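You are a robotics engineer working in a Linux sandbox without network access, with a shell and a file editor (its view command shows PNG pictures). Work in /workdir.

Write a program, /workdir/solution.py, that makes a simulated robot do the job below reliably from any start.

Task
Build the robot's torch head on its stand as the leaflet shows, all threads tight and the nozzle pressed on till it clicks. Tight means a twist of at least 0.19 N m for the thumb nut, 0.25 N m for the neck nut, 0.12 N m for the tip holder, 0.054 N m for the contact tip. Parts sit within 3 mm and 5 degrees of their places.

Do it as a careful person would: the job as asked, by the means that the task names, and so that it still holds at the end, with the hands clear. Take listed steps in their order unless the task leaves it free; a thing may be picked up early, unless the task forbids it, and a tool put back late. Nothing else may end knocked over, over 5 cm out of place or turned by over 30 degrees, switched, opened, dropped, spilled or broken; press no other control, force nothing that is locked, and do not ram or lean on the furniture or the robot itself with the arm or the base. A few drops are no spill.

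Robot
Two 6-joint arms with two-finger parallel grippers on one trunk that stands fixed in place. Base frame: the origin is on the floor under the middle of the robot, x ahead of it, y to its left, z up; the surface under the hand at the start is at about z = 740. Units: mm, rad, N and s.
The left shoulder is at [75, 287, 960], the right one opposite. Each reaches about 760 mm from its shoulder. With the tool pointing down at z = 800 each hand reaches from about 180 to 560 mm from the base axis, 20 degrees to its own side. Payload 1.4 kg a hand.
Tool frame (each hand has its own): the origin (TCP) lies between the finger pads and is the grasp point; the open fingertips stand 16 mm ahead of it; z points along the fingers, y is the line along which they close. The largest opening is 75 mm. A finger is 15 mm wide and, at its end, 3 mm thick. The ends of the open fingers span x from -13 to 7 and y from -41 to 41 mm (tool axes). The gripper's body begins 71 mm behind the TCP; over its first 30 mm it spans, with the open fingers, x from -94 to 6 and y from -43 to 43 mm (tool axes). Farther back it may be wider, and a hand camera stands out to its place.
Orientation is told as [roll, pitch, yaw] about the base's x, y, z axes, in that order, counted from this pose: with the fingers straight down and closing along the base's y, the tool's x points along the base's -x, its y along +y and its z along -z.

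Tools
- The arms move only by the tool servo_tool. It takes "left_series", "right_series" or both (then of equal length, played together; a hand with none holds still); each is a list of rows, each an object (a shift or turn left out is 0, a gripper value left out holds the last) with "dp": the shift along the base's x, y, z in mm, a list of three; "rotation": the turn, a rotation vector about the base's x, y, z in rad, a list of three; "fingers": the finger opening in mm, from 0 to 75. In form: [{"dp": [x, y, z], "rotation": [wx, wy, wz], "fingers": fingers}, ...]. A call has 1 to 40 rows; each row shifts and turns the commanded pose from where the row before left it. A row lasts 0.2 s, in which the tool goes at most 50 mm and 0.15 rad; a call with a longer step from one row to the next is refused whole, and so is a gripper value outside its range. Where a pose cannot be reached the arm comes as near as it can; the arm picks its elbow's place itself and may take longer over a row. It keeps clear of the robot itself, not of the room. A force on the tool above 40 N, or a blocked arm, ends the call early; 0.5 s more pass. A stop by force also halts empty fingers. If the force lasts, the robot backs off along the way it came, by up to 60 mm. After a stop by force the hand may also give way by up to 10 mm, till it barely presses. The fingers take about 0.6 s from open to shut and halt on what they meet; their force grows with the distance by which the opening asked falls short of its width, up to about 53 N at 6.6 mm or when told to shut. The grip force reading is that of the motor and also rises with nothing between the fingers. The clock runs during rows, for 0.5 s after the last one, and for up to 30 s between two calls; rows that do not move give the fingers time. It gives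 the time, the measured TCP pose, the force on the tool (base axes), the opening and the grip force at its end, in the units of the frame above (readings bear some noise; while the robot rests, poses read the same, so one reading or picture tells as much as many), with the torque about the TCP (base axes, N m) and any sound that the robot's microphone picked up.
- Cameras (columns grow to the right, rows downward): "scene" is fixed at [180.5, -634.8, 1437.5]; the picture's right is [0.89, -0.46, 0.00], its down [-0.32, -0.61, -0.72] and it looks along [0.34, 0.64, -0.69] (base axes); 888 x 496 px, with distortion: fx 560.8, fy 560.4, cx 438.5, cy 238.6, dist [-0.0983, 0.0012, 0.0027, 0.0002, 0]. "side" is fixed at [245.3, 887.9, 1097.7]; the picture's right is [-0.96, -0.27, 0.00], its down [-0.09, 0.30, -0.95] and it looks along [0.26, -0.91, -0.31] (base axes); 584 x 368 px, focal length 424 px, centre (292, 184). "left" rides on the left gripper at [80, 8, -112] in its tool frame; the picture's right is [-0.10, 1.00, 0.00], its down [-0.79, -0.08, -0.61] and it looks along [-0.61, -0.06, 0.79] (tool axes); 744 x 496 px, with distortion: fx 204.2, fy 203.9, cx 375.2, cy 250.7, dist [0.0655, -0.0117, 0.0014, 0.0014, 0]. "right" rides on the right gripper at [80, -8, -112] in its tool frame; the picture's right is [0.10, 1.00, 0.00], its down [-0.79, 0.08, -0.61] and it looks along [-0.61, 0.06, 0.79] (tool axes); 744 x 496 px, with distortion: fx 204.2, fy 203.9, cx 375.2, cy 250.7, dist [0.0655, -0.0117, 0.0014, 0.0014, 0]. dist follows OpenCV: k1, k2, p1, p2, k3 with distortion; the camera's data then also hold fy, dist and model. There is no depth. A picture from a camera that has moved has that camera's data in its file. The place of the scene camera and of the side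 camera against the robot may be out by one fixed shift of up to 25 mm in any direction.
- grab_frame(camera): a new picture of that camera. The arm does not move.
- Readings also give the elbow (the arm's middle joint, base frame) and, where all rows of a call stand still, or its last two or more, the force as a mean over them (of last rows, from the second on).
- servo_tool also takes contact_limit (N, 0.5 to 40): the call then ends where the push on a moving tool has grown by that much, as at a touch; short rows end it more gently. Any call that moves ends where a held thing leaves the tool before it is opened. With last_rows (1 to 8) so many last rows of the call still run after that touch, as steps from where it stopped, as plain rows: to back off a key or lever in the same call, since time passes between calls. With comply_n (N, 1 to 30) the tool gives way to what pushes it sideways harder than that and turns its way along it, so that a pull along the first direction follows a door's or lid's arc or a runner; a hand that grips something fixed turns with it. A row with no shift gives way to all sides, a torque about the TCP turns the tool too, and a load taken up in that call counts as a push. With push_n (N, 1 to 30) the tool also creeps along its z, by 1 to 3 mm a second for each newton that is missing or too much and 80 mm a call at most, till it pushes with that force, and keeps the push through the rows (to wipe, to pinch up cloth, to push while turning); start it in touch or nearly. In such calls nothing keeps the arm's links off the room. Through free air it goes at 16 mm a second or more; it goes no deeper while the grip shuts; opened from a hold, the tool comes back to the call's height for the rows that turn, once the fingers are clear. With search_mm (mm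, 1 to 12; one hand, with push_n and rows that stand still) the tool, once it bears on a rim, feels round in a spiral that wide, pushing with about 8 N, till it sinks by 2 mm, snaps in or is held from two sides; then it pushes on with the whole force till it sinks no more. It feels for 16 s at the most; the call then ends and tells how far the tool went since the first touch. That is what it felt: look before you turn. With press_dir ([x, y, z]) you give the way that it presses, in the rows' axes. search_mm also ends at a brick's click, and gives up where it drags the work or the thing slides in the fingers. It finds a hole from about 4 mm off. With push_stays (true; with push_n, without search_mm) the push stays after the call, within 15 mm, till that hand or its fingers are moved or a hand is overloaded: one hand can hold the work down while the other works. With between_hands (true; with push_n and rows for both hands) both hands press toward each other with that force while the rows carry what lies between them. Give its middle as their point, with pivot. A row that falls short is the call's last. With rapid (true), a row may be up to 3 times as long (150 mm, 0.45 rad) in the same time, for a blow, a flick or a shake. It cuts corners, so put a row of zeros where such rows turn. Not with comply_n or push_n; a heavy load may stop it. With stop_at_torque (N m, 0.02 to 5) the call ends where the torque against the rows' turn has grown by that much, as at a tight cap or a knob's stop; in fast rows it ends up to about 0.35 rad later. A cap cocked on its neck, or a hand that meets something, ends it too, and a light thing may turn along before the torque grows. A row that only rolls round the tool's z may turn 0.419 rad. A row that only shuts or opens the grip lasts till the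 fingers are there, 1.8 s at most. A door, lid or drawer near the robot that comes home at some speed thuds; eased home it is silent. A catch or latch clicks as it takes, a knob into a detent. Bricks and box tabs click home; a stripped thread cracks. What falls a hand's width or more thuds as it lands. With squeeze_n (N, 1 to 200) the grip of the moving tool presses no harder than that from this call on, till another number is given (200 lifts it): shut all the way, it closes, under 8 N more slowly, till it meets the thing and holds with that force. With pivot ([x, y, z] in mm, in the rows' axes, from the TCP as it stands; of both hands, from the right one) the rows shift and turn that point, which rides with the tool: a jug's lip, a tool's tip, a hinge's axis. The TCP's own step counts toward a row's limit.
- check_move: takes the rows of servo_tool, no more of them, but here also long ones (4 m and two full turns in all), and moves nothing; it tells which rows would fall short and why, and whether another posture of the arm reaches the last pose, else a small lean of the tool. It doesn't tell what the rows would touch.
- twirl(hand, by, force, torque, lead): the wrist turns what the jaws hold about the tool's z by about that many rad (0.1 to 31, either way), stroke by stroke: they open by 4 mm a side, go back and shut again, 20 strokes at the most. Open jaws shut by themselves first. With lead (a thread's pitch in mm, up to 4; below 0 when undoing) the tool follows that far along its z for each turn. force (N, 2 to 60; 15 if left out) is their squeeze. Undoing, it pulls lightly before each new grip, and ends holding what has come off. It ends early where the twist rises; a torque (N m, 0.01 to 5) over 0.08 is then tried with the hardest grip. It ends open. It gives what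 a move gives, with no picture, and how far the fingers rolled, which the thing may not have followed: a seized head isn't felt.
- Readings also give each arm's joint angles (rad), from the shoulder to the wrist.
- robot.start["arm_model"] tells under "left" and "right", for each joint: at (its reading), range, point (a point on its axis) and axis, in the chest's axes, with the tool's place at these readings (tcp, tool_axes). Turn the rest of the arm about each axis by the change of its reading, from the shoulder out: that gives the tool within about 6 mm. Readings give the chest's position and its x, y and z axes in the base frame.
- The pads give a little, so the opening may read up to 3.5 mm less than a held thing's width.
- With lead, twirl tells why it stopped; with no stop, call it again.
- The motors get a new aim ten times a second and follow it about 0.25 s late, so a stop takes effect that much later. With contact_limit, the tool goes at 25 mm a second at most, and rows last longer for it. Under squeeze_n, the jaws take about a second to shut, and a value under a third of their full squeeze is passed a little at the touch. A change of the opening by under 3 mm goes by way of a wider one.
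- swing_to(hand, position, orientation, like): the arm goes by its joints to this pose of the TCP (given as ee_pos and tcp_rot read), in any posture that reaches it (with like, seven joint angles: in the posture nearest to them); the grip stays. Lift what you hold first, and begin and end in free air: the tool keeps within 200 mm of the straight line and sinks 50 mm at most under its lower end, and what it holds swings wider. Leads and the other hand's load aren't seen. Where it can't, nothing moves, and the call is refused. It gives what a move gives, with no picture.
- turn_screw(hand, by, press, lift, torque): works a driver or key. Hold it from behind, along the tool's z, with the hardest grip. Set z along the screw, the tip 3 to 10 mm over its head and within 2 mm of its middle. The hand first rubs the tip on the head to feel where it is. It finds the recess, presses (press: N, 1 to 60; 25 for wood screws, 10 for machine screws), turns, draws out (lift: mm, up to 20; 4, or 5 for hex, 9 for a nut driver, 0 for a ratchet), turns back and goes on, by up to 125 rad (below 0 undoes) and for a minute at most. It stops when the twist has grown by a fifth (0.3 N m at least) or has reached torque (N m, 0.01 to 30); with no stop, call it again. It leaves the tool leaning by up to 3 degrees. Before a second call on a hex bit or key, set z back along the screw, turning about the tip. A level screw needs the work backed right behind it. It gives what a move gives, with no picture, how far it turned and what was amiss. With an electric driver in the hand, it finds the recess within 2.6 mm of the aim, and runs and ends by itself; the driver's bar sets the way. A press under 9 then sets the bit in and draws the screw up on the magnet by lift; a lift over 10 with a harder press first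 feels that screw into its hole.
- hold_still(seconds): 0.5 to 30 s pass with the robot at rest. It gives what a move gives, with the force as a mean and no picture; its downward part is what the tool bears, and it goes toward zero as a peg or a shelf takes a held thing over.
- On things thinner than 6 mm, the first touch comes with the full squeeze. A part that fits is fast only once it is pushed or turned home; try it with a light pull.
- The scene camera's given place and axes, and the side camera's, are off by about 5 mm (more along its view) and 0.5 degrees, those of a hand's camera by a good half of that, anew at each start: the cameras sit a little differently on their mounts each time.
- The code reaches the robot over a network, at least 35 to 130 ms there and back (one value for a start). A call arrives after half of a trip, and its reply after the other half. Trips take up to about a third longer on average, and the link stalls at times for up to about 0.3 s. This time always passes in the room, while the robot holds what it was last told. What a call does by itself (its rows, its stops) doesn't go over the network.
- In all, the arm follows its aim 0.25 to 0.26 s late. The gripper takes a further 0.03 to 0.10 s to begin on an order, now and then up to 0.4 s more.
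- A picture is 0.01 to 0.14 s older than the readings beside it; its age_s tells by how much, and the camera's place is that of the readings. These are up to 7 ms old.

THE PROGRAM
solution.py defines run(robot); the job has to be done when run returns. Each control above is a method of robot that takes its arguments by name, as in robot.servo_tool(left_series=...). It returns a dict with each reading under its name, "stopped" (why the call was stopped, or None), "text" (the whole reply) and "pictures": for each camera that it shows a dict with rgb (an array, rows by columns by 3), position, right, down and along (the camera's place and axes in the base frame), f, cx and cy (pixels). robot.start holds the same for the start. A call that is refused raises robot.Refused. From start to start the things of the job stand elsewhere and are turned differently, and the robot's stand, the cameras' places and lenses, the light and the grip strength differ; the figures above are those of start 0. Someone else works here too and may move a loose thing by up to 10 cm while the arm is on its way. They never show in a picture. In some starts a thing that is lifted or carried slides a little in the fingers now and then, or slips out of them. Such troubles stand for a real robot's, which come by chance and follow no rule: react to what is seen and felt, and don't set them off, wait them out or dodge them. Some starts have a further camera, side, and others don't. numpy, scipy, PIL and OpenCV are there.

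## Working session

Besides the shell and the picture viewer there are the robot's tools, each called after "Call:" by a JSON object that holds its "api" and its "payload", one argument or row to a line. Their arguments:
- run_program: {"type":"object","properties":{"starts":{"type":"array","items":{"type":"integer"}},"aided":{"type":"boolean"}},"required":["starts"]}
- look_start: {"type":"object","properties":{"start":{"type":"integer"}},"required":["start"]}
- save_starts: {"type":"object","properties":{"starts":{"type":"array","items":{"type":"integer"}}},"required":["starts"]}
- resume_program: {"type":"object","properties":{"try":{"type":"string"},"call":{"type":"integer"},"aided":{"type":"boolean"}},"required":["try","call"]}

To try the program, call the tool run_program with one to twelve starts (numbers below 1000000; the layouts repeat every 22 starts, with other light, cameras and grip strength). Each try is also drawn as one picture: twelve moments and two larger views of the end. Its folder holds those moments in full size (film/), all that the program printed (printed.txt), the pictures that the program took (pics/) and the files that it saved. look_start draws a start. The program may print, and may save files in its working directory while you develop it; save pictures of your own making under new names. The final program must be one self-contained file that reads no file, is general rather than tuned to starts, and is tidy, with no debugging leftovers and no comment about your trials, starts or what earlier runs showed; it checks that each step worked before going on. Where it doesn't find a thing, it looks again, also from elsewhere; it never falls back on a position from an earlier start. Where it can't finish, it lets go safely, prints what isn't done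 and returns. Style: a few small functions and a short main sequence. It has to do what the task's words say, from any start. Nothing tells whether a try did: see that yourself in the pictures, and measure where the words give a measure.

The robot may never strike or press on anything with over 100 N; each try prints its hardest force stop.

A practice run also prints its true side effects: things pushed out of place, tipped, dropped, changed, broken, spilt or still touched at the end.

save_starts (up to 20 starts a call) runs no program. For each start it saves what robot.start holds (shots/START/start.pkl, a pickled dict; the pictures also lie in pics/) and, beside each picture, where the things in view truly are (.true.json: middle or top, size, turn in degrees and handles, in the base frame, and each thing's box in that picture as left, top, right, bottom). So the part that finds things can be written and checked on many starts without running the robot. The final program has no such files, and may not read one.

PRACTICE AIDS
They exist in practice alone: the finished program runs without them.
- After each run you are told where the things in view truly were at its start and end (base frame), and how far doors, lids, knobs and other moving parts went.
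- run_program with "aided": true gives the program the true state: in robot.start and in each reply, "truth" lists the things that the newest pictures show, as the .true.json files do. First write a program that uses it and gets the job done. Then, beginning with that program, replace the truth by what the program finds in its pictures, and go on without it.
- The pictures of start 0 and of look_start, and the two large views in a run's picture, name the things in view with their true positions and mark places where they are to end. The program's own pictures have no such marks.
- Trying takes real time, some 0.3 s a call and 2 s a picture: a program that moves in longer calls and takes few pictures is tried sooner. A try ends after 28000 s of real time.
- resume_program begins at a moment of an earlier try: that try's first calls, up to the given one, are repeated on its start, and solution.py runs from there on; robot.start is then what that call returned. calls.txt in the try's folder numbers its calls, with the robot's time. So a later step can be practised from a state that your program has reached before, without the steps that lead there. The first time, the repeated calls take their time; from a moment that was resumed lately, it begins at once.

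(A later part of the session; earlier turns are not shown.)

```bash
cd /workdir && cat src/c_bench.py src/d_shape.py src/e_parts.py
```

```text
# ---------------------------------------------------------------- the bench as a measuring surface

BENCH_COLOUR = np.array([80.0, 96.0, 72.0])
CELL = 1.25
GRID = np.stack([*np.meshgrid(np.arange(170, 900, CELL), np.arange(-720, 820, CELL), indexing="ij")], -1)
GRID = np.concatenate([GRID, np.full_like(GRID[..., :1], TABLE)], -1).astype(np.float32)


def greenness(rgb):
    logs = np.log(rgb + 4)
    return logs[..., 1] - (logs[..., 0] + logs[..., 2]) / 2


def balance(view):
    """Scales the picture's colours so that the bench has its usual one, and marks the bench's pixels."""
    soft = blur(view.rgb, 1.0)
    green = (greenness(soft) > 0.12) & (soft[..., 1] > 25) & (soft[..., 1] > soft[..., 0])
    if green.sum() > 2000:
        view.rgb = view.rgb * (BENCH_COLOUR / np.median(soft[green], axis=0)).astype(np.float32)
    soft = blur(view.rgb, 0.6)
    view.bench = (greenness(soft) > 0.115) & (soft[..., 1] > 1.07 * soft[..., 0]) & (soft[..., 1] > 14)


def texture(view):
    """The bench's grain as seen from straight above: grid window, grain and its weight."""
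    height = view.pose[0][2] - TABLE
    reach = 2.8 * height + 30
    low = np.maximum((view.pose[0][:2] - reach - GRID[0, 0, :2]) / CELL, 0).astype(int)
    high = np.maximum((view.pose[0][:2] + reach - GRID[0, 0, :2]) / CELL, low + 16).astype(int)
    window = np.s_[low[0]:high[0], low[1]:high[1]]
    pixels, distance = view.project(GRID[window]), norm(GRID[window] - view.pose[0], axis=-1)
    clear = cv2.erode(view.bench.astype(np.float32), disc(3))
    seen = ((sample(clear, pixels) > 0.99) & (distance < reach)).astype(np.float32)
    light = sample(np.log(view.rgb.sum(-1) + 10), pixels) * seen
    fine, coarse = (blur(light, s) / (blur(seen, s) + 1e-4) for s in (0.8, 5))
    weight = seen * blur(seen, 3) ** 2 * np.minimum(1, 5e4 * height / distance ** 3 * 1.5)
    return window, (fine - coarse) * seen, weight.astype(np.float32)


def specks(view):
    """Features of the grain: where they seem to lie, their lines of sight, and their descriptors."""
    window, grain, weight = texture(view)
    image = np.clip(128 + 1100 * grain, 0, 255).astype(np.uint8)
    keys, codes = cv2.SIFT_create(1200, contrastThreshold=0.02).detectAndCompute(
        image, cv2.erode((weight > 0).astype(np.uint8), disc(3)))
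    points = np.tile(GRID[window][0, 0].astype(float), (len(keys), 1))
    points[:, :2] += CELL * (np.reshape([key.pt[::-1] for key in keys], (-1, 2)) - 0.25)
    return points, view.sight(points), codes


def common_specks(a, b):
    """The lines of sight, in each of two pictures, to the features that both show."""
    pairs = np.zeros((0, 2), int)
    if min(len(a[0]), len(b[0])) > 20:
        near = (norm(a[0][:, None, :2] - b[0][None, :, :2], axis=-1) < 110).astype(np.uint8)
        best = [m[0] for m in cv2.BFMatcher().knnMatch(a[2], b[2], 2, mask=near)
                if len(m) == 2 and m[0].distance < 0.78 * m[1].distance]
        if len(best) >= 14:
            pairs = np.array([(m.queryIdx, m.trainIdx) for m in best])
            good = cv2.findHomography(a[0][pairs[:, 0], :2], b[0][pairs[:, 1], :2], cv2.RANSAC, 1.5)[1].ravel() > 0
            pairs = pairs[good & (good.sum() >= 14)]
    pairs = pairs[::len(pairs) // 80 + 1]
    return a[1][pairs[:, 0]], b[1][pairs[:, 1]]


def disagreement(poses, sights):
    """How far, in pixels, two cameras disagree about points on the bench."""
    rays = [sight @ axes.T for (_, axes), sight in zip(poses, sights)]
    points = sum(at + ray * (TABLE - at[2]) / ray[:, 2:] for (at, _), ray in zip(poses, rays)) / 2
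    seen = [(points - at) @ axes for at, axes in poses]
    return 204 * np.hstack([(q / q[:, 2:] - sight)[:, :2] for q, sight in zip(seen, sights)])


def calibrate(arms, views):
    """Finds the true pose of each view and the errors of each arm from the grain that the views share."""
    features = [specks(view) for view in views]
    ties = [(i, j, common_specks(features[i], features[j])) for i in range(len(views)) for j in range(i)]
    ties = [tie for tie in ties if len(tie[2][0])]
    count, size = 6 * len(views), len(ERROR_SPREAD)
    play = np.array([0.5, 0.5, 0.4, 0.0015, 0.0015, 0.002])
    for tolerance in (40, 20, 8, 3, 1.5, 0.8, 0.6, 0.6):
        normal, pull = np.zeros((count + 2 * size,) * 2), np.zeros(count + 2 * size)

        def add(index, miss, slope):
            normal[np.ix_(index, index)] += slope.T @ slope
            pull[index] -= slope.T @ miss

        for i, j, sights in ties:
            miss, slope = derivative(lambda x: disagreement(
                [moved(views[i].pose, x[:6]), moved(views[j].pose, x[6:])], sights), np.zeros(12), 1e-6)
            weight = 2 / np.hypot(1, norm(miss, axis=1, keepdims=True) / tolerance)
            add(np.r_[6 * i:6 * i + 6, 6 * j:6 * j + 6], (miss * weight).ravel(),
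                (slope * weight[..., None]).reshape(-1, 12))
        for k, arm in enumerate(arms):
            index = count + k * size + np.arange(size)
            add(index, (arm.errors - USUAL_ERRORS) / ERROR_SPREAD, np.diag(1 / ERROR_SPREAD))
            for i, view in enumerate(views):
                if view.arm is arm:
                    miss, slope = derivative(lambda e: gap(view.pose, arm.camera_pose(
                        arm.chain.true_pose(view.q, e), e)) / play, arm.errors, 1e-6)
                    add(np.r_[6 * i:6 * i + 6, index], miss, np.hstack([-np.diag(1 / play), slope]))
        step = np.linalg.solve(normal, pull)
        for view, change in zip(views, step[:count].reshape(-1, 6)):
            view.pose = moved(view.pose, change)
        for arm, change in zip(arms, step[count:].reshape(2, -1)):
            arm.errors = arm.errors + change
    tied = {i for tie in ties for i in tie[:2]}
    return [view for i, view in enumerate(views) if i in tied]


class Bench:
    """A map of the bench's grain, by which a picture tells exactly where its camera was."""

    def __init__(self, views):
        self.total, self.weight = (np.zeros(GRID.shape[:2], np.float32) for _ in range(2))
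        for view in views:
            self.add(view)

    def add(self, view):
        window, grain, weight = texture(view)
        self.total[window] += grain * weight
        self.weight[window] += weight

    def place(self, view):
        """Corrects the view's pose; tells how well the grain then agrees (0 to 1)."""
        window, grain, weight = texture(view)
        known = self.total[window] / (self.weight[window] + 0.02)
        weight = weight * self.weight[window] / (self.weight[window] + 0.1)
        cells = np.argwhere(weight > 0.03)
        if len(cells) < 1500:
            return 0.0
        cells = cells[::len(cells) // 40000 + 1]
        guess, origin = view.pose, GRID[window][0, 0, :2]
        sights, weight = view.sight(GRID[window][tuple(cells.T)]), weight[tuple(cells.T)]
        stiffness = np.diag(1 / np.array([1.5, 1.5, 0.8, 0.004, 0.004, 0.004]) ** 2)
        for sigma in (2.5, 2.5, 1.2, 1.2, 0.5, 0.5, 0.5):
            seen, model = blur(grain, sigma)[tuple(cells.T)], blur(known, sigma)
            rays = sights @ view.pose[1].T
            rays *= (TABLE - view.pose[0][2]) / rays[:, 2:]
            value, gx, gy = sample(np.dstack([model, *np.gradient(model, CELL)]),
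                                   ((view.pose[0][:2] + rays[:, :2] - origin) / CELL)[:, ::-1]).T
            along = np.c_[gx, gy, -(gx * rays[:, 0] + gy * rays[:, 1]) / rays[:, 2]]
            slope, miss = np.hstack([along, np.cross(rays, along)]), seen - value
            noise = 1.5 * np.median(np.abs(miss)) + 1e-6
            trust = weight / (1 + (miss / (3 * noise)) ** 2) / (12 * noise ** 2)
            view.pose = moved(view.pose, np.linalg.solve(
                (slope.T * trust) @ slope + stiffness, slope.T @ (trust * miss) - stiffness @ gap(guess, view.pose)))
        agreement = (trust * seen) @ value / np.sqrt((trust @ seen ** 2) * (trust @ value ** 2) + 1e-12)
        if agreement < 0.3:
            view.pose = guess
        return agreement


# ---------------------------------------------------------------- shapes, and fitting them to pictures

class Solid:
    """An upright solid: a profile of (radius, height) swept round a rectangle of half sizes core."""

    def __init__(self, profile, core=(0, 0), at=(0, 0), bore=0.0):
        self.radii, self.heights = np.array(profile, float).T
        self.core, self.at, self.bore = np.array(core, float), np.array(at, float), bore
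        self.extent = norm(self.core + np.abs(self.at)) + self.radii.max(), self.heights[-1]
        rims = [*profile, (bore, self.heights[-1])] if bore else profile
        self.rims = np.vstack([self.rim(*rim) for rim in rims])

    def rim(self, radius, height):
        """Points and tangents round the solid."""
        angles = (np.arange(80) + 0.5) * np.pi / 40
        ring = np.c_[np.cos(angles), np.sin(angles)]
        loop = radius * ring + self.core * np.sign(ring) + self.at
        loop = np.vstack([loop, loop[:1]])
        length = np.r_[0, np.cumsum(norm(np.diff(loop, axis=0), axis=1))]
        along = np.arange(0.3, length[-1] - 0.3, max(1.2, length[-1] / 150))
        here, ahead = (np.c_[np.interp(s, length, loop[:, 0]), np.interp(s, length, loop[:, 1]), 0 * s + height]
                       for s in (along, along + 0.1))
        return np.hstack([here, (ahead - here) * 10])

    def edges(self, eye):
        """The rims and the sides' outlines from an eye."""
        z = np.arange(self.heights[0] + 0.9, self.heights[-1] - 0.5, 1.2)
        radius = np.interp(z, self.heights, self.radii)
        slope = np.clip((np.interp(z + 0.01, self.heights, self.radii) - radius) / 0.01, -1, 1)
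        found = [self.rims]
        for corner in np.unique(self.core * [[1, 1], [1, -1], [-1, 1], [-1, -1]] + 0.0, axis=0) + self.at:
            away = eye[:2] - corner
            cosine = (radius + slope * (eye[2] - z)) / norm(away)
            for side in (1, -1):
                angle = np.arctan2(away[1], away[0]) + side * np.arccos(np.clip(cosine, -1, 1))
                ring = np.c_[np.cos(angle), np.sin(angle)]
                edge = np.c_[corner + radius[:, None] * ring, z, slope[:, None] * ring, 0 * z + 1]
                found.append(edge[np.abs(cosine) < 1])
        return np.vstack(found)

    def distance(self, points):
        """Roughly how far points lie outside the solid (below zero within it)."""
        radius = norm(np.maximum(np.abs(points[..., :2] - self.at) - self.core, 0), axis=-1)
        z = points[..., 2]
        side = radius - np.interp(z, self.heights, self.radii)
        end = np.maximum(self.heights[0] - z, z - self.heights[-1])
        return np.where((side > 0) & (end > 0), np.hypot(side, end), np.maximum(side, end))


class Wedge:
    """The convex solid round some upright rectangles, each given as (z, x from, x to, y from, y to)."""

    def __init__(self, *levels):
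        self.planes = np.unique(ConvexHull([(x, y, z) for z, *sides in levels for x in sides[:2] for y in sides[2:]]
                                           ).equations.round(6), axis=0)

    def distance(self, points):
        return (points @ self.planes[:, :3].T + self.planes[:, 3]).max(-1)


def hand_shape(opening):
    fingers = [Wedge((17, -6, 7, side * opening / 2, side * (opening / 2 + 4)),
                     (-72, -72, 7, side * opening / 2, side * (opening / 2 + 38))) for side in (1, -1)]
    return [*fingers, Wedge((-68, -95, 7, -46, 46), (-105, -95, 7, -46, 46)), tube(30, -260, -100, at=(-44, 0))]


def distance_to(shape, pose, points):
    local = (points - pose[0]) @ pose[1]
    return np.min([solid.distance(local) for solid in shape], axis=0)


def standing(x, y, z, yaw=0.0):
    return np.array([x, y, z], float), turn([0, 0, yaw])


def heading(pose):
    return np.arctan2(pose[1][1, 0] - pose[1][0, 1], pose[1][0, 0] + pose[1][1, 1])


def visible_edges(things, view, others=(), within=None):
    """Points on the things' edges that the view shows, and the normals of these edges in the picture.

    A thing is a pair (shape, pose); others only hide, and within is a ball (middle, radius) to keep to.
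    """
    edges = np.vstack([solid.edges((view.pose[0] - at) @ axes).reshape(-1, 2, 3) @ axes.T + [at, 0 * at]
                       for shape, (at, axes) in things for solid in shape])
    if within is not None:
        edges = edges[norm(edges[:, 0] - within[0], axis=1) < within[1]]
    pixels = view.project(edges[:, 0])
    along = view.project(edges[:, 0] + 0.1 * edges[:, 1]) - pixels
    seen = np.all((pixels > 4) & (pixels < np.subtract(view.rgb.shape[1::-1], 5)), axis=1) & (norm(along, axis=1) > 1e-3)
    points, along = edges[seen, 0], along[seen]
    for thing in [*things, *others, *view.hands]:
        rays = view.pose[0] - points
        steps = np.minimum(np.r_[0, np.geomspace(0.8, 200, 36)] / norm(rays, axis=1, keepdims=True), 0.8)
        seen = distance_to(*thing, points[:, None] + steps[..., None] * rays[:, None]).min(1) > -0.3
        points, along = points[seen], along[seen]
    return points, along[:, ::-1] * [1, -1] / norm(along, axis=1, keepdims=True)


def contrast(view, pixels, normals):
    """How sharply the colour changes at these pixels along these normals."""
    if view.slopes is None:
        tone = blur(np.sqrt(view.rgb + 2), 0.7)
        tone = 2.5 * tone - 1.5 * tone.mean(-1, keepdims=True)
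        gy, gx = np.gradient(tone, axis=(0, 1))
        view.slopes = np.dstack([(gx * gx).sum(-1), 2 * (gx * gy).sum(-1), (gy * gy).sum(-1)])
    xx, xy, yy = np.moveaxis(sample(view.slopes, pixels), -1, 0)
    nx, ny = normals[..., 0], normals[..., 1]
    return np.sqrt(np.maximum(xx * nx * nx + xy * nx * ny + yy * ny * ny, 0))


def displaced(pose, step, about):
    """The pose after a step that turns about another point."""
    axes = turn(step[3:])
    return about + step[:3] + axes @ (pose[0] - about), axes @ pose[1]


def edge_scores(things, views, steps, **seeing):
    """For each small step of the things, the share of their edges that the views bear out."""
    total, count = np.zeros(len(steps)), 0
    for view in views:
        points, normals = visible_edges(things, view, **seeing)
        points, normals = points[::len(points) // 250 + 1], normals[::len(points) // 250 + 1]
        tried = points + steps[:, None, :3] + np.cross(steps[:, None, 3:], points - things[0][1][0])
        strength = contrast(view, view.project(tried), normals)
        total, count = total + (strength / (strength + 0.8)).sum(1), count + len(points)
    return total / max(count, 1)


def fit(things, views, spread, **seeing):
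    """The step, about the first thing's origin, after which the things' edges match the views best, and its score.

    The columns of spread are the steps (shift and turn) by which the things are likely to be off.
    """
    ways, origin = spread.shape[1], things[0][1][0]
    tries = np.random.default_rng(0).normal(size=(min(5 ** (ways + 1), 1500), ways))
    scores = edge_scores(things, views, tries @ spread.T, **seeing)
    x = tries[np.argmax(scores - 0.004 * (tries ** 2).sum(1))]
    offsets = np.arange(-3.5, 3.6, 0.25)
    for width in (1.2, 0.8, 0.6):
        now = [(shape, displaced(pose, spread @ x, origin)) for shape, pose in things]
        rows, strengths = [], []
        for view in views:
            points, normals = visible_edges(now, view, **seeing)
            pixels, slope = derivative(lambda d: view.project(
                points + spread[:3] @ d + np.cross(spread[3:] @ d, points - now[0][1][0])), np.zeros(ways))
            rows.append(np.einsum("ni,nij->nj", normals, slope))
            strengths.append(contrast(view, pixels[:, None] + offsets[:, None] * normals[:, None], normals[:, None]))
        rows, strengths, step = np.vstack(rows), np.vstack(strengths) ** 2, np.zeros(ways)
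        for _ in range(12):
            weights = strengths * np.exp(-0.5 * ((offsets - (rows @ step)[:, None]) / width) ** 2)
            total = weights.sum(1) + 1e-9
            trust = total / (total + 2.5 * width) / 1.5
            pull = rows.T @ (trust * (weights @ offsets) / total) - x
            step = np.linalg.solve((rows.T * trust) @ rows + np.eye(ways), pull)
        x = x + step
    now = [(shape, displaced(pose, spread @ x, origin)) for shape, pose in things]
    return spread @ x, edge_scores(now, views, np.zeros((1, 6)), **seeing)[0]


def fitted(shape, pose, views, spread, **seeing):
    step, score = fit([(shape, pose)], views, spread, **seeing)
    return moved(pose, step), score


def leeway(*sizes):
    """A spread for fit: so far along x, y, z and about them."""
    return np.diag(np.r_[sizes, [0] * (6 - len(sizes))])[:, np.flatnonzero(sizes)]


# ---------------------------------------------------------------- the parts

def tube(radius, low, high, **more):
    return Solid([(radius, low), (radius, high)], **more)


def hole(radius, height, **more):
    return tube(radius, height - 0.01, height, **more)


@dataclass(eq=False)
class Part:
    """A thing on the bench. Heights on the stand are those of its foot over the bench."""
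    name: str
    shape: list
    low: float = 0          # the fingertips' height over its foot
    width: float = 0        # between the fingers
    entry: float = 0        # where it first meets what is built
    seat: float = 0         # where it ends
    thread: float = 0       # how far over the seat its thread takes
    lead: float = 0         # the thread's pitch
    tight: float = 0        # the twist that the thread needs, in N m
    stud: float = 0         # its place along the stand
    period: float = 0       # the turn after which it looks the same; 0 if it is round
    pose: tuple = None

    @property
    def height(self):
        return max(solid.heights[-1] for solid in self.shape)

    @property
    def squeeze(self):
        """The grip at which the fingers slip at about twice the twist that is needed."""
        return 4200 * self.tight / self.width

    @property
    def thing(self):
        return self.shape, self.pose


def kit():
    """The stand, the rack, and the parts in the leaflet's order."""
    studs = [(50, 0), (-50, 0)]
    thumb_nut = [tube(7.5, 0, 8), tube(11.8, 8, 17.5, bore=4.25)]
    return [
        Part("stand", [tube(3, 0, 9.7, core=(87, 42)), tube(23.8, 9.7, 27.7, core=(42, 0)),
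                       *(tube(3.6, 27.7, 61.5, at=stud) for stud in studs)], period=np.pi),
        Part("rack", [tube(0.5, 0, 41.5, core=(83.7, 19.5))], period=np.pi),
        Part("insulating plate", [tube(24, 0, 10, core=(42, 0)), hole(7.7, 10), *(hole(4.2, 10, at=s) for s in studs)],
             low=2, width=48, entry=61.5, seat=27.7, period=np.pi),
        Part("torch body", [tube(24, 0, 7.7, core=(42, 0)), tube(20, 7.7, 39.7), tube(14, 39.7, 51.7),
                            hole(0.4, 51.7, core=(6.7, 6.7)), *(hole(4.2, 7.7, at=s) for s in studs)],
             low=18, width=40, entry=61.5, seat=37.7, period=np.pi),
        *(Part("thumb nut", thumb_nut, low=6, width=23.6, entry=61.5, seat=45.2, thread=7.6, lead=1.25, tight=0.19, stud=x)
          for x, _ in studs),
        Part("rubber boot", [tube(25.3, 0, 29.7, bore=20.7)], low=12, width=50.6, entry=77.4, seat=45.4),
        Part("torch neck", [tube(0.4, 0, 18, core=(6.3, 6.3)), tube(12, 18, 21.5), tube(8.75, 21.5, 63),
                            tube(6.5, 63, 77), tube(4.75, 77, 88, bore=3)],
             low=36, width=17.5, entry=89.4, seat=72, period=np.pi / 2),
        Part("neck nut", [tube(18.7, 0, 18.4, bore=9.2)], low=4, width=37.4, entry=120, seat=79.3, thread=5, lead=1.5, tight=0.25),
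        Part("wire liner", [tube(2, 0, 38), tube(4.3, 38, 48)], low=40, width=8.3, entry=160, seat=122),
        Part("insulator sleeve", [tube(14.4, 0, 2.7), tube(11.6, 2.7, 13.7, bore=7.2)],
             low=4.5, width=23.2, entry=149.5, seat=135.7),
        Part("tip holder", [tube(8.2, 0, 23.8), tube(5, 23.8, 35.6, bore=3)],
             low=8, width=16.4, entry=170, seat=149.7, thread=4, lead=1.0, tight=0.12),
        Part("gas diffuser", [tube(9.9, 0, 11.3, bore=5.7)], low=2, width=19.8, entry=185.3, seat=173.5),
        Part("contact tip", [tube(2.7, 0, 7), Solid([(4.75, 7), (4.75, 24), (2.5, 31)])],
             low=11, width=9.5, entry=185.3, seat=178.3, thread=3, lead=1.0, tight=0.054),
        Part("gas nozzle", [Solid([(14.2, 0), (14.2, 47), (9.6, 73.8)], bore=7.7)],
             low=28, width=28.4, entry=184.8, seat=138.4, thread=0),
    ]
```

```bash
cd /workdir && cat src/f_plan.py src/g_cell.py
```

```text
# ---------------------------------------------------------------- room to move

PLATFORM = [tube(1, 0, 115, core=(160, 460))], standing(0, 0, TABLE)


def finger_balls():
    """Points on a finger, from its pad outward: rows of x, y, z and radius."""
    balls = []
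    for z in [16, 12, 8, 4, 0, -5, -10, -16, -22, -30, -38, -46, -54, -62, -70]:
        far = np.interp(z, [-56, -40, 16], [-94, -55, -5])
        balls += [(x, y, z, 0) for x in np.linspace(far, 6, int((6 - far) / (6 - z / 8)) + 2)
                  for y in (0, 3 + 0.35 * (16 - z))]
    return np.array(balls)


FINGER = finger_balls()
PALM = np.array([(x, y, -86, 17) for x in np.linspace(-80, -8, 4) for y in (-30, 0, 30)]
                + [(-44, 0, z, 33) for z in (-120, -150, -180)]
                + [(x, 0, -118, 9) for x in range(-10, 70, 12)] + [(84, y, -118, 20) for y in (-8, 8)])


def placed(balls, pose):
    return np.c_[balls[:, :3] @ pose[1].T + pose[0], balls[:, 3]]


def hand_balls(pose, opening):
    finger = FINGER + [0, opening / 2, 0, 0]
    return placed(np.vstack([finger, finger * [1, -1, 1, 1], PALM]), pose)


def coarse_balls(pose, opening):
    fingers = [(x, side * (opening / 2 + r / 3), z, r) for side in (1, -1)
               for x, z, r in ((0, 8, 11), (-6, -10, 17), (-14, -35, 25), (-45, -50, 27))]
    return placed(np.vstack([fingers, PALM + [0, 0, 0, 5]]), pose)


def link_balls(arm, q):
    places = arm.chain.forward(q)[1]
    along = places[:3] + np.array([0.25, 0.5, 0.75, 1])[:, None, None] * np.diff(places, axis=0)
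    return np.c_[along.reshape(-1, 3), np.full(12, 48)]


def shape_balls(shape, pose):
    points = np.vstack([solid.rims[::4, :3] for solid in shape])
    return placed(np.c_[points, 0 * points[:, 0]], pose)


def room(balls, things):
    """The least gap between these balls and the things, up to 25 mm."""
    least, lowest = 25.0, headroom(balls) + TABLE
    for shape, pose in things:
        size, top = map(max, zip(*(solid.extent for solid in shape)))
        if lowest - pose[0][2] - top > least:
            continue
        away = balls[:, :3] - pose[0]
        near = balls[np.maximum(np.hypot(away[:, 0], away[:, 1]) - size, away[:, 2] - top) - balls[:, 3] < least]
        if len(near):
            least = min(least, (distance_to(shape, pose, near[:, :3]) - near[:, 3]).min())
    return least


def headroom(balls):
    return (balls[:, 2] - balls[:, 3]).min() - TABLE


def before_leaflet(balls):
    """The least gap to the space kept for the leaflet, which leans back at the far side of the bench."""
    x, y, z, radius = balls.T
    return (np.maximum(680 + 0.5 * (z - TABLE) - x, np.abs(y) - 330) - radius).min()


def apart(a, b):
    """The least gap between two sets of balls."""
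    return (norm(a[:, None, :3] - b[None, :, :3], axis=-1) - a[:, None, 3] - b[None, :, 3]).min()


def grip_pose(point, yaw, pitch):
    """The tool's pose with the fingertips on both sides of an upright line, and their lowest corner level with point."""
    axes = tool_axes(yaw, pitch)
    return point + UP * (5 * np.cos(pitch) + 8 * np.sin(pitch)) - axes @ [-1, 0, 11], axes


def turned(pose, angle, about):
    return displaced(pose, np.r_[0, 0, 0, UP * angle], about)


def lifted(pose, by):
    return shifted(pose, UP * by)


def tool_yaw(pose):
    return np.arctan2(-pose[1][0, 1], pose[1][1, 1])


def arc(pose, about, angle, drop=0.0):
    """Poses along a turn about an upright line."""
    n = int(abs(angle) / 0.13) + 1
    return [lifted(turned(pose, angle * (i + 1) / n, about), -drop * (i + 1) / n) for i in range(n)]


def pace(a, b):
    """The number of rows in which an arm goes from these angles to those."""
    return int(np.abs((b - a) * [30, 25, 20, 11, 10, 9]).max()) + 1


def pose_between(arm, a, b, dice):
    """A random pose that may serve on the way from a to b."""
    share = dice.uniform(-0.2, 1.2)
    bearing = arm.bearing(a[0]) + share * (arm.bearing(b[0]) - arm.bearing(a[0])) + dice.normal(0, 0.15)
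    xy = arm.chain.base[:2] + dice.uniform(300, 600) * np.array([np.cos(bearing), np.sin(bearing)])
    z = max(a[0][2], b[0][2]) + dice.uniform(-20, 130)
    return np.r_[xy, z], tool_axes(bearing + dice.normal(0, 0.4), dice.uniform(0.1, 0.95))


# ---------------------------------------------------------------- the work cell

class Cell:
    """Both arms, the bench and the places of all things on it."""

    def __init__(self, robot):
        self.arms = [Arm(robot, side) for side in ("left", "right")]
        self.stand, self.rack, *self.parts = self.all = kit()
        self.bench = None

    def other(self, arm):
        return self.arms[self.arms[0] is arm]

    def things(self, *but):
        return [part.thing for part in self.all if part.pose is not None and part not in but]

    def near(self, point, radius, *but):
        return [thing for thing in self.things(*but) if distance_to(*thing, point[None])[0] < radius]

    def seat(self, part):
        """Where the part belongs: on the studs, or on the torch body."""
        base = self.stand if self.parts.index(part) < 4 else self.parts[1]
        x, y, _ = attach(base.pose, standing(part.stud, 0, 0))[0]
        return standing(x, y, TABLE + part.seat, heading(base.pose))

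    def see(self, arm, moved=True):
        """A picture from the hand, placed on the bench's grain; the arm learns from it where it is."""
        view = arm.look()
        if moved:
            view.agreement = self.bench.place(view)
            arm.trust(view)
        view.hands = [(hand_shape(a.opening), a.pose) for a in self.arms]
        return view

    def gaps(self, arm, opening):
        """A function of the arm's angles: where the tool is, the least gap to anything, and that to the bench."""
        home, other, things = standing(0, 0, 0), self.other(arm), self.things() + [PLATFORM]
        own = np.vstack([hand_balls(home, opening), *(shape_balls(*thing) for thing in arm.load(home))])
        bulk = coarse_balls(home, opening)
        theirs = np.vstack([coarse_balls(other.pose, other.opening), link_balls(other, other.q)])

        def at(q):
            pose, links = arm.pose_at(q), link_balls(arm, q)
            balls = np.vstack([placed(own, pose), links])
            between_arms = apart(np.vstack([placed(bulk, pose), links]), theirs) - 26
            return pose[0], min(room(balls, things), before_leaflet(balls), between_arms), headroom(balls)

        return at

    def route(self, arm, goal, opening, effort=120):
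        """Poses along a clear way to the goal, or None. It grows from both ends, first upward, then toward random poses."""
        gaps, roots, dice = self.gaps(arm, opening), [arm.q, arm.reach(goal, 0)], np.random.default_rng(0)
        if roots[1] is None:
            return None
        ends = [gaps(q) for q in roots]

        def clear(q):
            if q is None:
                return False
            at, spare, height = gaps(q)
            return (spare > min(14, *(end[1] - 1.5 + 0.15 * norm(at - end[0]) for end in ends))
                    and height > min(85, *(end[2] - 3 + 1.5 * norm((at - end[0])[:2]) for end in ends)))

        trees = []
        for root, end in zip(roots, (arm.pose, goal)):
            rising = [root, *itertools.takewhile(clear, (arm.reach(lifted(end, z), 0.5) for z in range(12, 130, 12)))]
            trees.append([rising[:count] for count in range(len(rising), 0, -3)])
        for attempt in range(effort):
            via = trees[attempt][0][-1] if attempt < 2 else arm.reach(pose_between(arm, arm.pose, goal, dice))
            if via is None:
                continue
            met = []
            for tree in trees:
                way = tree[0] if attempt < 6 else min(tree, key=lambda way: pace(way[-1], via) + 0.2 * len(way))
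                steps = np.linspace(way[-1], via, pace(way[-1], via) + 1)
                tree.append(way + list(itertools.takewhile(clear, steps)))
                met.append(len(tree[-1]) == len(way) + len(steps))
            if all(met):
                return [arm.pose_at(q) for q in trees[0][-1][1:] + trees[1][-1][::-1]]

    def travel(self, arm, goal, fingers=None):
        """Takes the hand to the goal by a way that is clear."""
        path = self.route(arm, goal, max(arm.opening, fingers or 0))
        if path is None:
            raise Trouble(f"no clear way for the {arm.side} hand to {goal[0].round()}")
        self.run(arm, path, fingers)

    def run(self, arm, path, fingers=None):
        stopped = arm.follow(path, fingers=fingers)
        if stopped or norm(arm.pose[0] - path[-1][0]) > 25:
            raise Trouble(f"the {arm.side} arm did not get through: {stopped}")

    def park(self, arm):
        goal = np.array([230.0, 530 * arm.sign, 990]), tool_axes(0.9 * arm.sign, 0.1)
        if norm(arm.pose[0] - goal[0]) > 30:
            self.travel(arm, goal)

    def watch(self, worker, tools, point):
        """Sets the free hand's camera where it sees the point from the side of the worker's, clear of these tool poses."""
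        arm = self.other(worker)
        mount = arm.camera_pose(standing(0, 0, 0), arm.errors)
        busy = np.vstack([np.vstack([coarse_balls(tool, worker.opening + 10), link_balls(worker, worker.reach(tool))])
                          for tool in tools])
        hiding = [(hand_shape(worker.opening), tools[0]), *self.near(point, 150)]
        options = []
        for bearing, distance, height in itertools.product(np.arange(-2.2, 2.3, 0.15), (130, 160, 190, 230, 280), (20, 50, 90)):
            eye = point - [distance * np.cos(bearing), distance * np.sin(bearing), -height]
            across = abs(np.sin(bearing - tool_yaw(tools[0])))
            if across < 0.55 or (eye[1] - point[1]) * arm.sign < -40:
                continue
            ray = point + np.linspace(25, 120, 20)[:, None] * (eye - point) / norm(eye - point)
            free = np.clip(min(distance_to(*thing, ray).min() for thing in hiding) / 8, 0, 1)
            for pitch, aside in itertools.product((0.15, 0.4, 0.65, 0.85), (-0.9, -0.6, 0, 0.6, 0.9)):
                axes = tool_axes(bearing + aside, pitch)
                x, y, depth = (point - eye) @ axes @ mount[1]
                if free and abs(x) < 1.2 * depth and -0.85 * depth < y < (-0.25 if abs(x) < 0.75 * depth else 0.2) * depth:
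                    options.append((free * across / depth * (1 - height / 400), (eye - axes @ mount[0], axes)))
        arm.grip(10)
        gaps = self.gaps(arm, 10)
        for _, pose in sorted(options, key=lambda option: -option[0]):
            if (apart(coarse_balls(pose, 10), busy) > 40 and (q := arm.reach(pose)) is not None
                    and apart(link_balls(arm, q), busy) > 40 and min(gaps(q)[1:] - np.array([20, 30])) > 0
                    and (path := self.route(arm, pose, 10, 30))):
                self.run(arm, path)
                return arm
        raise Trouble(f"no place for the {arm.side} camera")

    def register(self, view, point, things, others=(), radius=45):
        """Shifts a view across its line of sight till these things, round the point, stand where they are known to be."""
        sight = (point - view.pose[0]) / norm(point - view.pose[0])
        across = np.cross(sight, UP) / norm(np.cross(sight, UP))
        spread = 0.7 * np.vstack([np.c_[across, np.cross(sight, across)], np.zeros((3, 2))])
        step, score = fit(things, [view], spread, others=others, within=(point, radius))
        view.pose = shifted(view.pose, -step[:3])
        view.arm.trust(view)
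        view.registered = step[:3], score

    def gauge(self, arm, point, watcher, first=False):
        """Measures how the held part lies in the fingers and against what stands at the point; tells the fit's score."""
        views = [self.see(arm), self.see(watcher, first)]
        things, slack = self.near(point, 45), 2 if first else 0.7
        for view in views[:1 + first]:
            self.register(view, point, things, arm.load(arm.pose), 30 + max(15, arm.holds.shape[0].extent[0]))
        tool = arm.pose
        (shape, pose), (x, y, z) = arm.load(tool)[0], tool[1].T
        turns = [0.012 * y, 0.004 * np.cross(y, UP), 0.004 * UP][:3 if arm.holds.period else 2]
        spread = np.array([[*x, 0, 0, 0], [*z, 0, 0, 0], [*(0.3 * y), 0, 0, 0],
                           *([*np.cross(axis, pose[0] - tool[0] - 10 * z), *axis] for axis in turns)]).T
        near, far = (fitted(shape, pose, views, spread * size, others=things) for size in (slack, [2.5, 2.5, 1, 8, 2, 2][:len(spread.T)]))
        pose, score = far if far[1] > near[1] + 0.025 else near
        before, arm.held = arm.held, attach(inverse(tool), pose)
        note("gauge" + " FAR" * (pose is far[0]), views, [(shape, pose), *things], (point, 45), score, gap(before, arm.held))
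        return score
```

```bash
cd /workdir && cat src/h_handle.py src/dev.py lab.py exp.py mk.sh lg.sh
```

```text
# ---------------------------------------------------------------- taking and setting down

def grasp_pose(part, yaw, pitch):
    return grip_pose(part.pose[0] + UP * part.low, yaw, pitch)


def effort(cell, arm, tool, part, opening, rise):
    """How awkward it is to work on the part with the tool at this pose and so far above it."""
    joints = []
    for pose in (lifted(tool, rise), tool):
        joints.append(arm.reach(pose))
        if joints[-1] is None:
            return np.inf
    balls = np.vstack([hand_balls(lifted(tool, 3), opening), link_balls(arm, joints[1])])
    spare = min(room(balls, cell.things(part) + [PLATFORM]), headroom(placed(PALM, tool)))
    if spare < 2:
        return np.inf
    return 10 / spare + (0.35 / min(q[2] for q in joints)) ** 2 + 0.4 * joints[1][5] ** 2


def hidden(cell, arm, tool, part):
    """The share of the part that other things hide from the hand's camera."""
    eye = arm.camera_pose(tool, arm.errors)[0]
    ring = part.width / 2 * np.array([[1, 0, 0], [0, 1, 0], [-1, 0, 0], [0, -1, 0]])
    points = part.pose[0] + np.vstack([ring + UP * part.low, ring + UP * part.height])
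    rays = points[:, None] + np.linspace(0.05, 0.95, 25)[:, None] * (eye - points)[:, None]
    return np.mean(np.any([np.zeros(8), *(distance_to(*thing, rays).min(1) < 0 for thing in cell.near(eye, 150, part))], axis=0))


def placing(cell, arm, part, held, goal, rise):
    """The effort and the pose of the easiest way to set the part at the goal, turned as its shape allows."""
    tool = attach(goal, inverse(held))
    tools = [turned(tool, angle, goal[0]) for angle in np.arange(0, 6.2, part.period or 0.3)]
    return min(((effort(cell, arm, tool, part, part.width + 10, rise), tool) for tool in tools
                if abs(wrapped(tool_yaw(tool) - arm.bearing(goal[0]))) < (1.9 if part.period else 1.1)),
               key=lambda option: option[0], default=(np.inf, None))


def lift_for(part):
    """How far the hand rises before it travels with the part, or after it has let it go."""
    sunk = 0 if part.pose[0][2] < TABLE + 2 else TABLE + 42 - part.pose[0][2]
    return max(sunk, part.height - part.low) + 12


def plan(cell, part, goal, rise):
    """The effort, arm, yaw and pitch of the easiest grasp that brings the part to the goal."""
    best = np.inf, None, 0, 0
    for arm, pitch in itertools.product(cell.arms, (0.55, 0.45, 0.65, 0.35, 0.75, 0.25, 0.85, 0.95)):
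        yaws = (heading(part.pose) + np.array([0, np.pi]) if part.name == "insulating plate"
                else arm.bearing(part.pose[0]) + np.arange(-1.5, 1.6, 0.25))
        takes = [(effort(cell, arm, grasp_pose(part, yaw, pitch), part, part.width + 20, lift_for(part))
                  + 6 * (pitch - 0.55) ** 2, yaw) for yaw in yaws]
        takes = sorted((cost + 4 * hidden(cell, arm, grasp_pose(part, yaw, pitch), part), yaw) for cost, yaw in takes if cost < best[0])
        for cost, yaw in takes[:None if part.period else 1]:
            if cost < best[0]:
                held = attach(inverse(grasp_pose(part, yaw, pitch)), part.pose)
                cost += placing(cell, arm, part, held, goal, rise)[0]
                best = min(best, (cost, arm, yaw, pitch), key=lambda option: option[0])
    return best


def spot(cell, arm, part, slack, lift=0.0):
    """Looks at a standing part and corrects its pose."""
    view = cell.see(arm)
    spread = leeway(slack, slack, lift, 0, 0, slack * 0.008 * bool(part.period))
    before = part.pose
    part.pose, score = fitted(*part.thing, [view], spread, others=cell.near(part.pose[0], 150, part))
    note("spot", [view], [part.thing], None, score, gap(before, part.pose))
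    if score < 0.35:
        raise Trouble(f"the {part.name} is not where it was")


def take(cell, arm, part, yaw, pitch):
    """Grips the part and lifts it."""
    rise, twist = lift_for(part), yaw - heading(part.pose)
    cell.park(cell.other(arm))
    cell.travel(arm, lifted(grasp_pose(part, yaw, pitch), rise), fingers=min(part.width + 22, FULL_OPEN))
    for slack in (4, 1):
        spot(cell, arm, part, slack)
        arm.settle(grasp_pose(part, heading(part.pose) + twist, pitch))
    say("at grasp", gap(grasp_pose(part, heading(part.pose) + twist, pitch), arm.pose)[:3])
    arm.grip(0)
    say("opening", arm.opening, arm.read("grasp_force"))
    if abs(arm.opening - part.width + 1) > 3:
        raise Trouble(f"the fingers missed the {part.name}")
    spot(cell, arm, part, 1)
    arm.holds, arm.held, part.pose = part, attach(inverse(arm.pose), part.pose), None
    arm.go(lifted(arm.pose, rise), mm=6)


def let_go(arm):
    part, part.pose = arm.holds, attach(arm.pose, arm.held)
    arm.grip(part.width + 10)
    arm.holds = arm.held = None


def sink(arm, axis, floor, rim, press=7.0):
    """Lowers the held part along an upright line till its foot is at the floor or something bears it.

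    It goes slowly and presses lightly near the height of the rim.
    """
    lag, aside, foot = 0.0, np.zeros(2), attach(arm.pose, arm.held)[0]
    while foot[2] > floor + 0.7 and lag < press:
        drop = 2 if abs(foot[2] - rim) < 5 or lag > 3.5 else 4
        miss = axis - foot[:2]
        shift = np.clip(aside + 0.8 * miss * (norm(miss) > (0.7 if foot[2] < rim - 3 else 0.2)), -5, 5) - aside
        before, aside = foot, aside + shift
        if arm.nudge(shift, drop):
            return
        foot = attach(arm.pose, arm.held)[0]
        lag = max(0.0, lag + drop - before[2] + foot[2])
        state(arm, standing(*axis, rim, heading(attach(arm.pose, arm.held))), f"sink {lag:.1f}")


def lower(cell, arm, watcher, goal, point, slack):
    """Lowers the held part to the goal. Where it meets a rim, it rises and aims anew, each time a little elsewhere."""
    rim = point[2]
    for attempt in range(12):
        axis = goal[0][:2] + 0.35 * np.sqrt(max(attempt - 1, 0)) * np.array([np.cos(2.4 * attempt), np.sin(2.4 * attempt)])
        for height in (15, 11)[attempt == 0:]:
            arm.go(attach((np.r_[axis, rim + height], goal[1]), inverse(arm.held)), mm=6)
        for height in (5.5, 3):
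            sink(arm, axis, rim + height, rim)
            cell.gauge(arm, point, watcher)
            state(arm, (np.r_[axis, rim], goal[1]), "gauged")
        sink(arm, axis, 0, rim, 7 + 0.6 * attempt)
        cell.gauge(arm, point, watcher)
        state(arm, goal, "blocked")
        rim = attach(arm.pose, arm.held)[0][2]
        if rim < goal[0][2] + slack:
            if arm.holds.name == "gas nozzle":
                sink(arm, axis, 0, rim, 22); cell.gauge(arm, point, watcher); state(arm, goal, "pressed")
                arm.go(arm.pose)
            return
    raise Trouble(f"the {arm.holds.name} does not go on")


def hover_for(cell, part):
    """How far over its seat the part is clear of what is built."""
    seat = cell.seat(part)[0]
    tops = [other.pose[0][2] + other.height for other in cell.all
            if other is not part and other.pose is not None and norm(other.pose[0][:2] - seat[:2]) < 5]
    return max([*tops, TABLE + part.entry]) + 16 - seat[2]


def put(cell, arm, part):
    """Sets the held part on the torch, as far as it goes without turning."""
    seat, rise = cell.seat(part), hover_for(cell, part)
    tool = placing(cell, arm, part, arm.held, seat, rise)[1]
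    if tool is None:
        raise Trouble(f"no way to bring the {part.name} to its place")
    seat, entry = attach(tool, arm.held), part.entry - part.seat
    point = seat[0] + UP * entry
    cell.travel(arm, lifted(tool, rise))
    watcher = cell.watch(arm, [lifted(tool, entry + 3), lifted(tool, rise), tool], point)
    say("watcher", watcher.pose[0], tool_yaw(watcher.pose), "worker", tool_yaw(tool))
    if cell.gauge(arm, point, watcher, first=True) < 0.35:
        raise Trouble(f"the {part.name} is not in the fingers as it was")
    state(arm, seat, "gauged")
    lower(cell, arm, watcher, lifted(seat, part.thread), point, SLACK)
    return watcher


# ---------------------------------------------------------------- threads

def sweep(cell, arm, part, tool):
    """The widest run of turns about the part that the tool can make, as its clockwise and its other end."""
    angles, things, free = np.arange(-2.2, 2.25, 0.1), cell.near(part.pose[0], 250, part), []
    for angle in angles:
        pose = turned(tool, angle, part.pose[0])
        q = arm.reach(pose)
        free.append(q is not None and room(np.vstack([hand_balls(lifted(pose, 2), part.width + 9), link_balls(arm, q)]), things) > 2)
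    runs, count = ndimage.label(free)
    return max((angles[runs == i + 1][[0, -1]] for i in range(count)), key=np.ptp, default=np.zeros(2))


def screw(cell, arm, part):
    """Turns the part down, stroke by stroke, till the fingers slip on it at a squeeze that makes it tight."""
    seat, rise = cell.seat(part)[0], part.height - part.low + 10
    options = []
    for hand, pitch in itertools.product(cell.arms, (0.35, 0.5, 0.65, 0.8)):
        last, first = hand.bearing(seat) + sweep(cell, hand, part, grasp_pose(part, hand.bearing(seat), pitch))
        if hand.reach(lifted(grasp_pose(part, (first + last) / 2, pitch), rise)) is not None:
            options.append((first - last + 0.3 * (hand is arm) - 0.5 * abs(pitch - 0.55), hand, pitch, first, last))
    _, hand, pitch, first, last = max(options, key=lambda option: option[0])
    say("screw", hand.side, pitch, first, last - first)
    tool = grasp_pose(part, (first + last) / 2, pitch)
    cell.park(cell.other(hand))
    cell.travel(hand, lifted(tool, rise), fingers=part.width + 16)
    spot(cell, hand, part, 0, 2.5)
    hand.settle(grasp_pose(part, (first + last) / 2, pitch))
    hand.grip(part.width + 10)
    strokes(cell, hand, part, (first + last) / 2, pitch, first - last)
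    hand.go(lifted(hand.pose, rise), mm=8)
    return hand


def strokes(cell, hand, part, middle, pitch, widest):
    seat, heights, turns, stalls, yaw = cell.seat(part)[0], [], [], 0, middle
    for stroke in range(70):
        view, things = cell.see(hand), cell.near(part.pose[0], 45, part)
        cell.register(view, part.pose[0], things, [part.thing])
        pose, score = fitted(*part.thing, [view], leeway(0, 0, 2.5 if stroke == 0 else 0.6), others=things)
        heights.append(pose[0][2] - seat[2])
        part.pose = standing(*seat[:2], pose[0][2])
        note("screw", [view], [part.thing, *things], (pose[0], 45), score, [heights[-1], 0, 0, 0, 0, 0])
        if stalls >= 3 or len(heights) > 7 and heights[-8] - heights[-1] < 0.4:
            break
        angle = min(widest, 1.0 if stalls or len(heights) > 1 and heights[-2] - heights[-1] < 0.08 * part.lead * turns[-1] else 9)
        turns.append(angle)
        tool = grasp_pose(part, middle + angle / 2, pitch)
        hand.follow(arc(grasp_pose(part, yaw, pitch), seat, middle + angle / 2 - yaw), wait=2)
        hand.settle(tool, within=1.5, tries=2)
        hand.grip(0, squeeze=part.squeeze)
        stopped = hand.follow(arc(lifted(tool, -0.5), seat, -angle, angle * part.lead / 2 / np.pi), wait=0, stop_at_torque=1.4 * part.tight)
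        stalls = stalls + 1 if stopped else 0
        say("stroke", angle, hand.opening, hand.read("grasp_force"), hand.read("ft_torque")[2], hand.read("wrist_force"), middle + angle / 2 - tool_yaw(hand.pose))
        hand.grip(part.width + 11)
        yaw = tool_yaw(hand.pose)
        hand.follow(arc(grasp_pose(part, yaw, pitch), seat, middle - yaw), wait=2)
        yaw = middle


def start_thread(cell, arm):
    """Gives the held part its first turn, lets it go and turns back."""
    tool, part = arm.pose, arm.holds
    part.pose = attach(tool, arm.held)
    axis, angle = part.pose[0], min(0, sweep(cell, arm, part, tool)[0])
    arm.follow(arc(lifted(tool, -2), axis, angle), wait=1)
    let_go(arm)
    arm.follow(arc(turned(tool, angle, axis), axis, -angle))


def fit_part(cell, part):
    cost, arm, yaw, pitch = plan(cell, part, cell.seat(part), hover_for(cell, part))
    if arm is None:
        raise Trouble(f"no grasp for the {part.name}")
    say("plan", part.name, arm.side, cost, yaw, pitch)
    take(cell, arm, part, yaw, pitch)
    cell.park(put(cell, arm, part))
    if part.thread:
        start_thread(cell, arm)
    else:
        let_go(arm)
    seat = cell.seat(part)
    part.pose = standing(*seat[0][:2], part.pose[0][2], heading(part.pose))
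    arm.go(lifted(arm.pose, part.height - part.low + 10), mm=8)
    if part.thread:
        arm = screw(cell, arm, part)
    spot(cell, arm, part, 0.5, 1.0)
    say("rests", gap(seat, part.pose))
    if not part.period:
        part.pose = standing(*seat[0][:2], part.pose[0][2])


# ---- development harness (not part of the final program)
import pickle, time, sys, os, traceback, copyreg
cv2.setNumThreads(1)
np.set_printoptions(precision=2, suppress=True, linewidth=200)
class Recorder:
    def __init__(s, robot, calls=0):
        s._r = robot; s.start = robot.start; s.Refused = robot.Refused; s.n = calls; s.log = [('start', {}, robot.start)]
    def __getattr__(s, name):
        if name.startswith('_'): raise AttributeError(name)
        def call(**k):
            r = getattr(s._r, name)(**k); s.n += 1
            if r.get('stopped') or extra(r): say('!!',r.get('stopped'),extra(r))
            return r
        return call
    def __reduce__(s): return (type(None), ())
    def save(s): pickle.dump(s.log, open('log.pkl', 'wb'))
import __main__
class _U(pickle.Unpickler):
    def find_class(s, m, n): return _G[n] if m in ('__main__', '<run_path>', 'sol') and n in _G else super().find_class(m, n)
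_G = globals()
def load(f): return _U(open(f, 'rb')).load()
def dump(o, f):
    import types
    for m in ('<run_path>',):
        mod = sys.modules.setdefault(m, types.ModuleType(m)); mod.__dict__.update({k: v for k, v in _G.items() if isinstance(v, type)})
    pickle.dump(o, open(f, 'wb'))
class Fake:
    def __init__(s, log): s.start = log[0][2]
    def grab_frame(s, camera): return s.cur
import json
SHOTS=[]; T0=time.time(); LOG=[]; LOUD=False
def say(*a):
    t=' '.join(str(round(float(x),2) if isinstance(x,(float,np.floating)) else x) for x in a)
    LOG.append(f'{RB.n:5d} {time.time()-T0:5.0f} {t}')
    with open('log.txt','a') as f: f.write(LOG[-1]+'\n')
    if LOUD: print(t,flush=True)
def note(tag,views,things,within=None,score=0,step=np.zeros(6)):
    import copy
    step=np.array(step,float)
    say(f'#{len(SHOTS)}',tag,score,step[:3].round(2),np.degrees(step[3:]).round(1),[(round(float(getattr(v,'agreement',0)),2),)+((v.registered[0].round(1).tolist(),round(float(v.registered[1]),2)) if hasattr(v,'registered') else ()) for v in views])
    for v in views:
        u=copy.copy(v); u.jpg=cv2.imencode('.jpg',(255*(v.rgb/255).clip(0,1)**0.5).astype(np.uint8),[cv2.IMWRITE_JPEG_QUALITY,95,cv2.IMWRITE_JPEG_SAMPLING_FACTOR,cv2.IMWRITE_JPEG_SAMPLING_FACTOR_444])[1]
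        u.rgb=u.slopes=u.bench=None; u.side=v.arm.side; u.arm=None; SHOTS.append((tag,u,things,within))
def begin(robot,f):
    global L,R,RB,C
    st=load(f); C=st['cell']; RB=Recorder(robot,st['calls'])
    for old,new in zip(C.all,kit()): new.pose=old.pose; old.__dict__.update(new.__dict__)
    for a in C.arms:
        a.robot=RB; was=a.read_pose; a.note(robot.start); d=gap(was,a.read_pose)
        if norm(d[:3])>3: print('replay differs',a.side,d); a.command=moved(a.command,d)
    L,R=C.arms; return C
def keep(tag):
    dump(dict(cell=C,calls=RB.n),f'st_{tag}.pkl'); dump(SHOTS,'shots.pkl'); say('state',tag,'calls',RB.n)
def extra(reply):
    return [l for l in reply['text'].split('\n') if not l.startswith(('left_','right_','chest','clock','taken','stops so far','left joints','right joints'))]
def state(arm,goal,tag=''):
    p=attach(arm.pose,arm.held); e=gap(goal,p); c=gap(arm.read_pose,arm.command)
    lag=arm.chain.solve(arm.command)-arm.q; tool,places,axes=arm.chain.forward(arm.q); at=np.vstack([arm.chain.base,places,places[3]])
    tau=np.einsum('ij,ij->i',axes,np.cross(tool[0]-at,arm.read('wrist_force'))/1000+arm.read('ft_torque'))
    open('tau.txt','a').write(' '.join(map(str,[*lag,*tau,arm.sign,RB.n]))+'\n')
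    say(tag,'e',e[:3].round(1),np.degrees(e[3:]).round(1),'cmd',c[:3].round(1),'F',arm.read('wrist_force'),'lag',np.degrees(lag[1:4]).round(2),arm.reply['stopped'] or '',extra(arm.reply) or '')
STATE,TODO,SLACK='/workdir/runs/040_start2/st_10.pkl',[10,11,12],4
def run(robot):
    C=begin(robot,STATE)
    try:
        for i in TODO:
            globals()['SLACK']=14 if i==12 else 4; fit_part(C,C.parts[i]); keep(i+1)
    except Exception: print(traceback.format_exc()[-700:]); keep('x')
    print('\n'.join(l for l in LOG if any(k in l for k in('plan','rests','state')))[-1500:])
#!/bin/bash
cd /workdir; cat src/[a-y]_*.py src/dev.py lab.py ${1:-exp.py} > solution.py; python3 -m py_compile solution.py
#!/bin/bash
# lg.sh RUN [from-call] [to-call]
awk -v a=${2:-0} -v b=${3:-99999} '$1>=a && $1<=b' /workdir/runs/$1_*/log.txt | sed 's/  */ /g; s/\[ /[/g; s/ \]/]/g' | cut -c1-170
```

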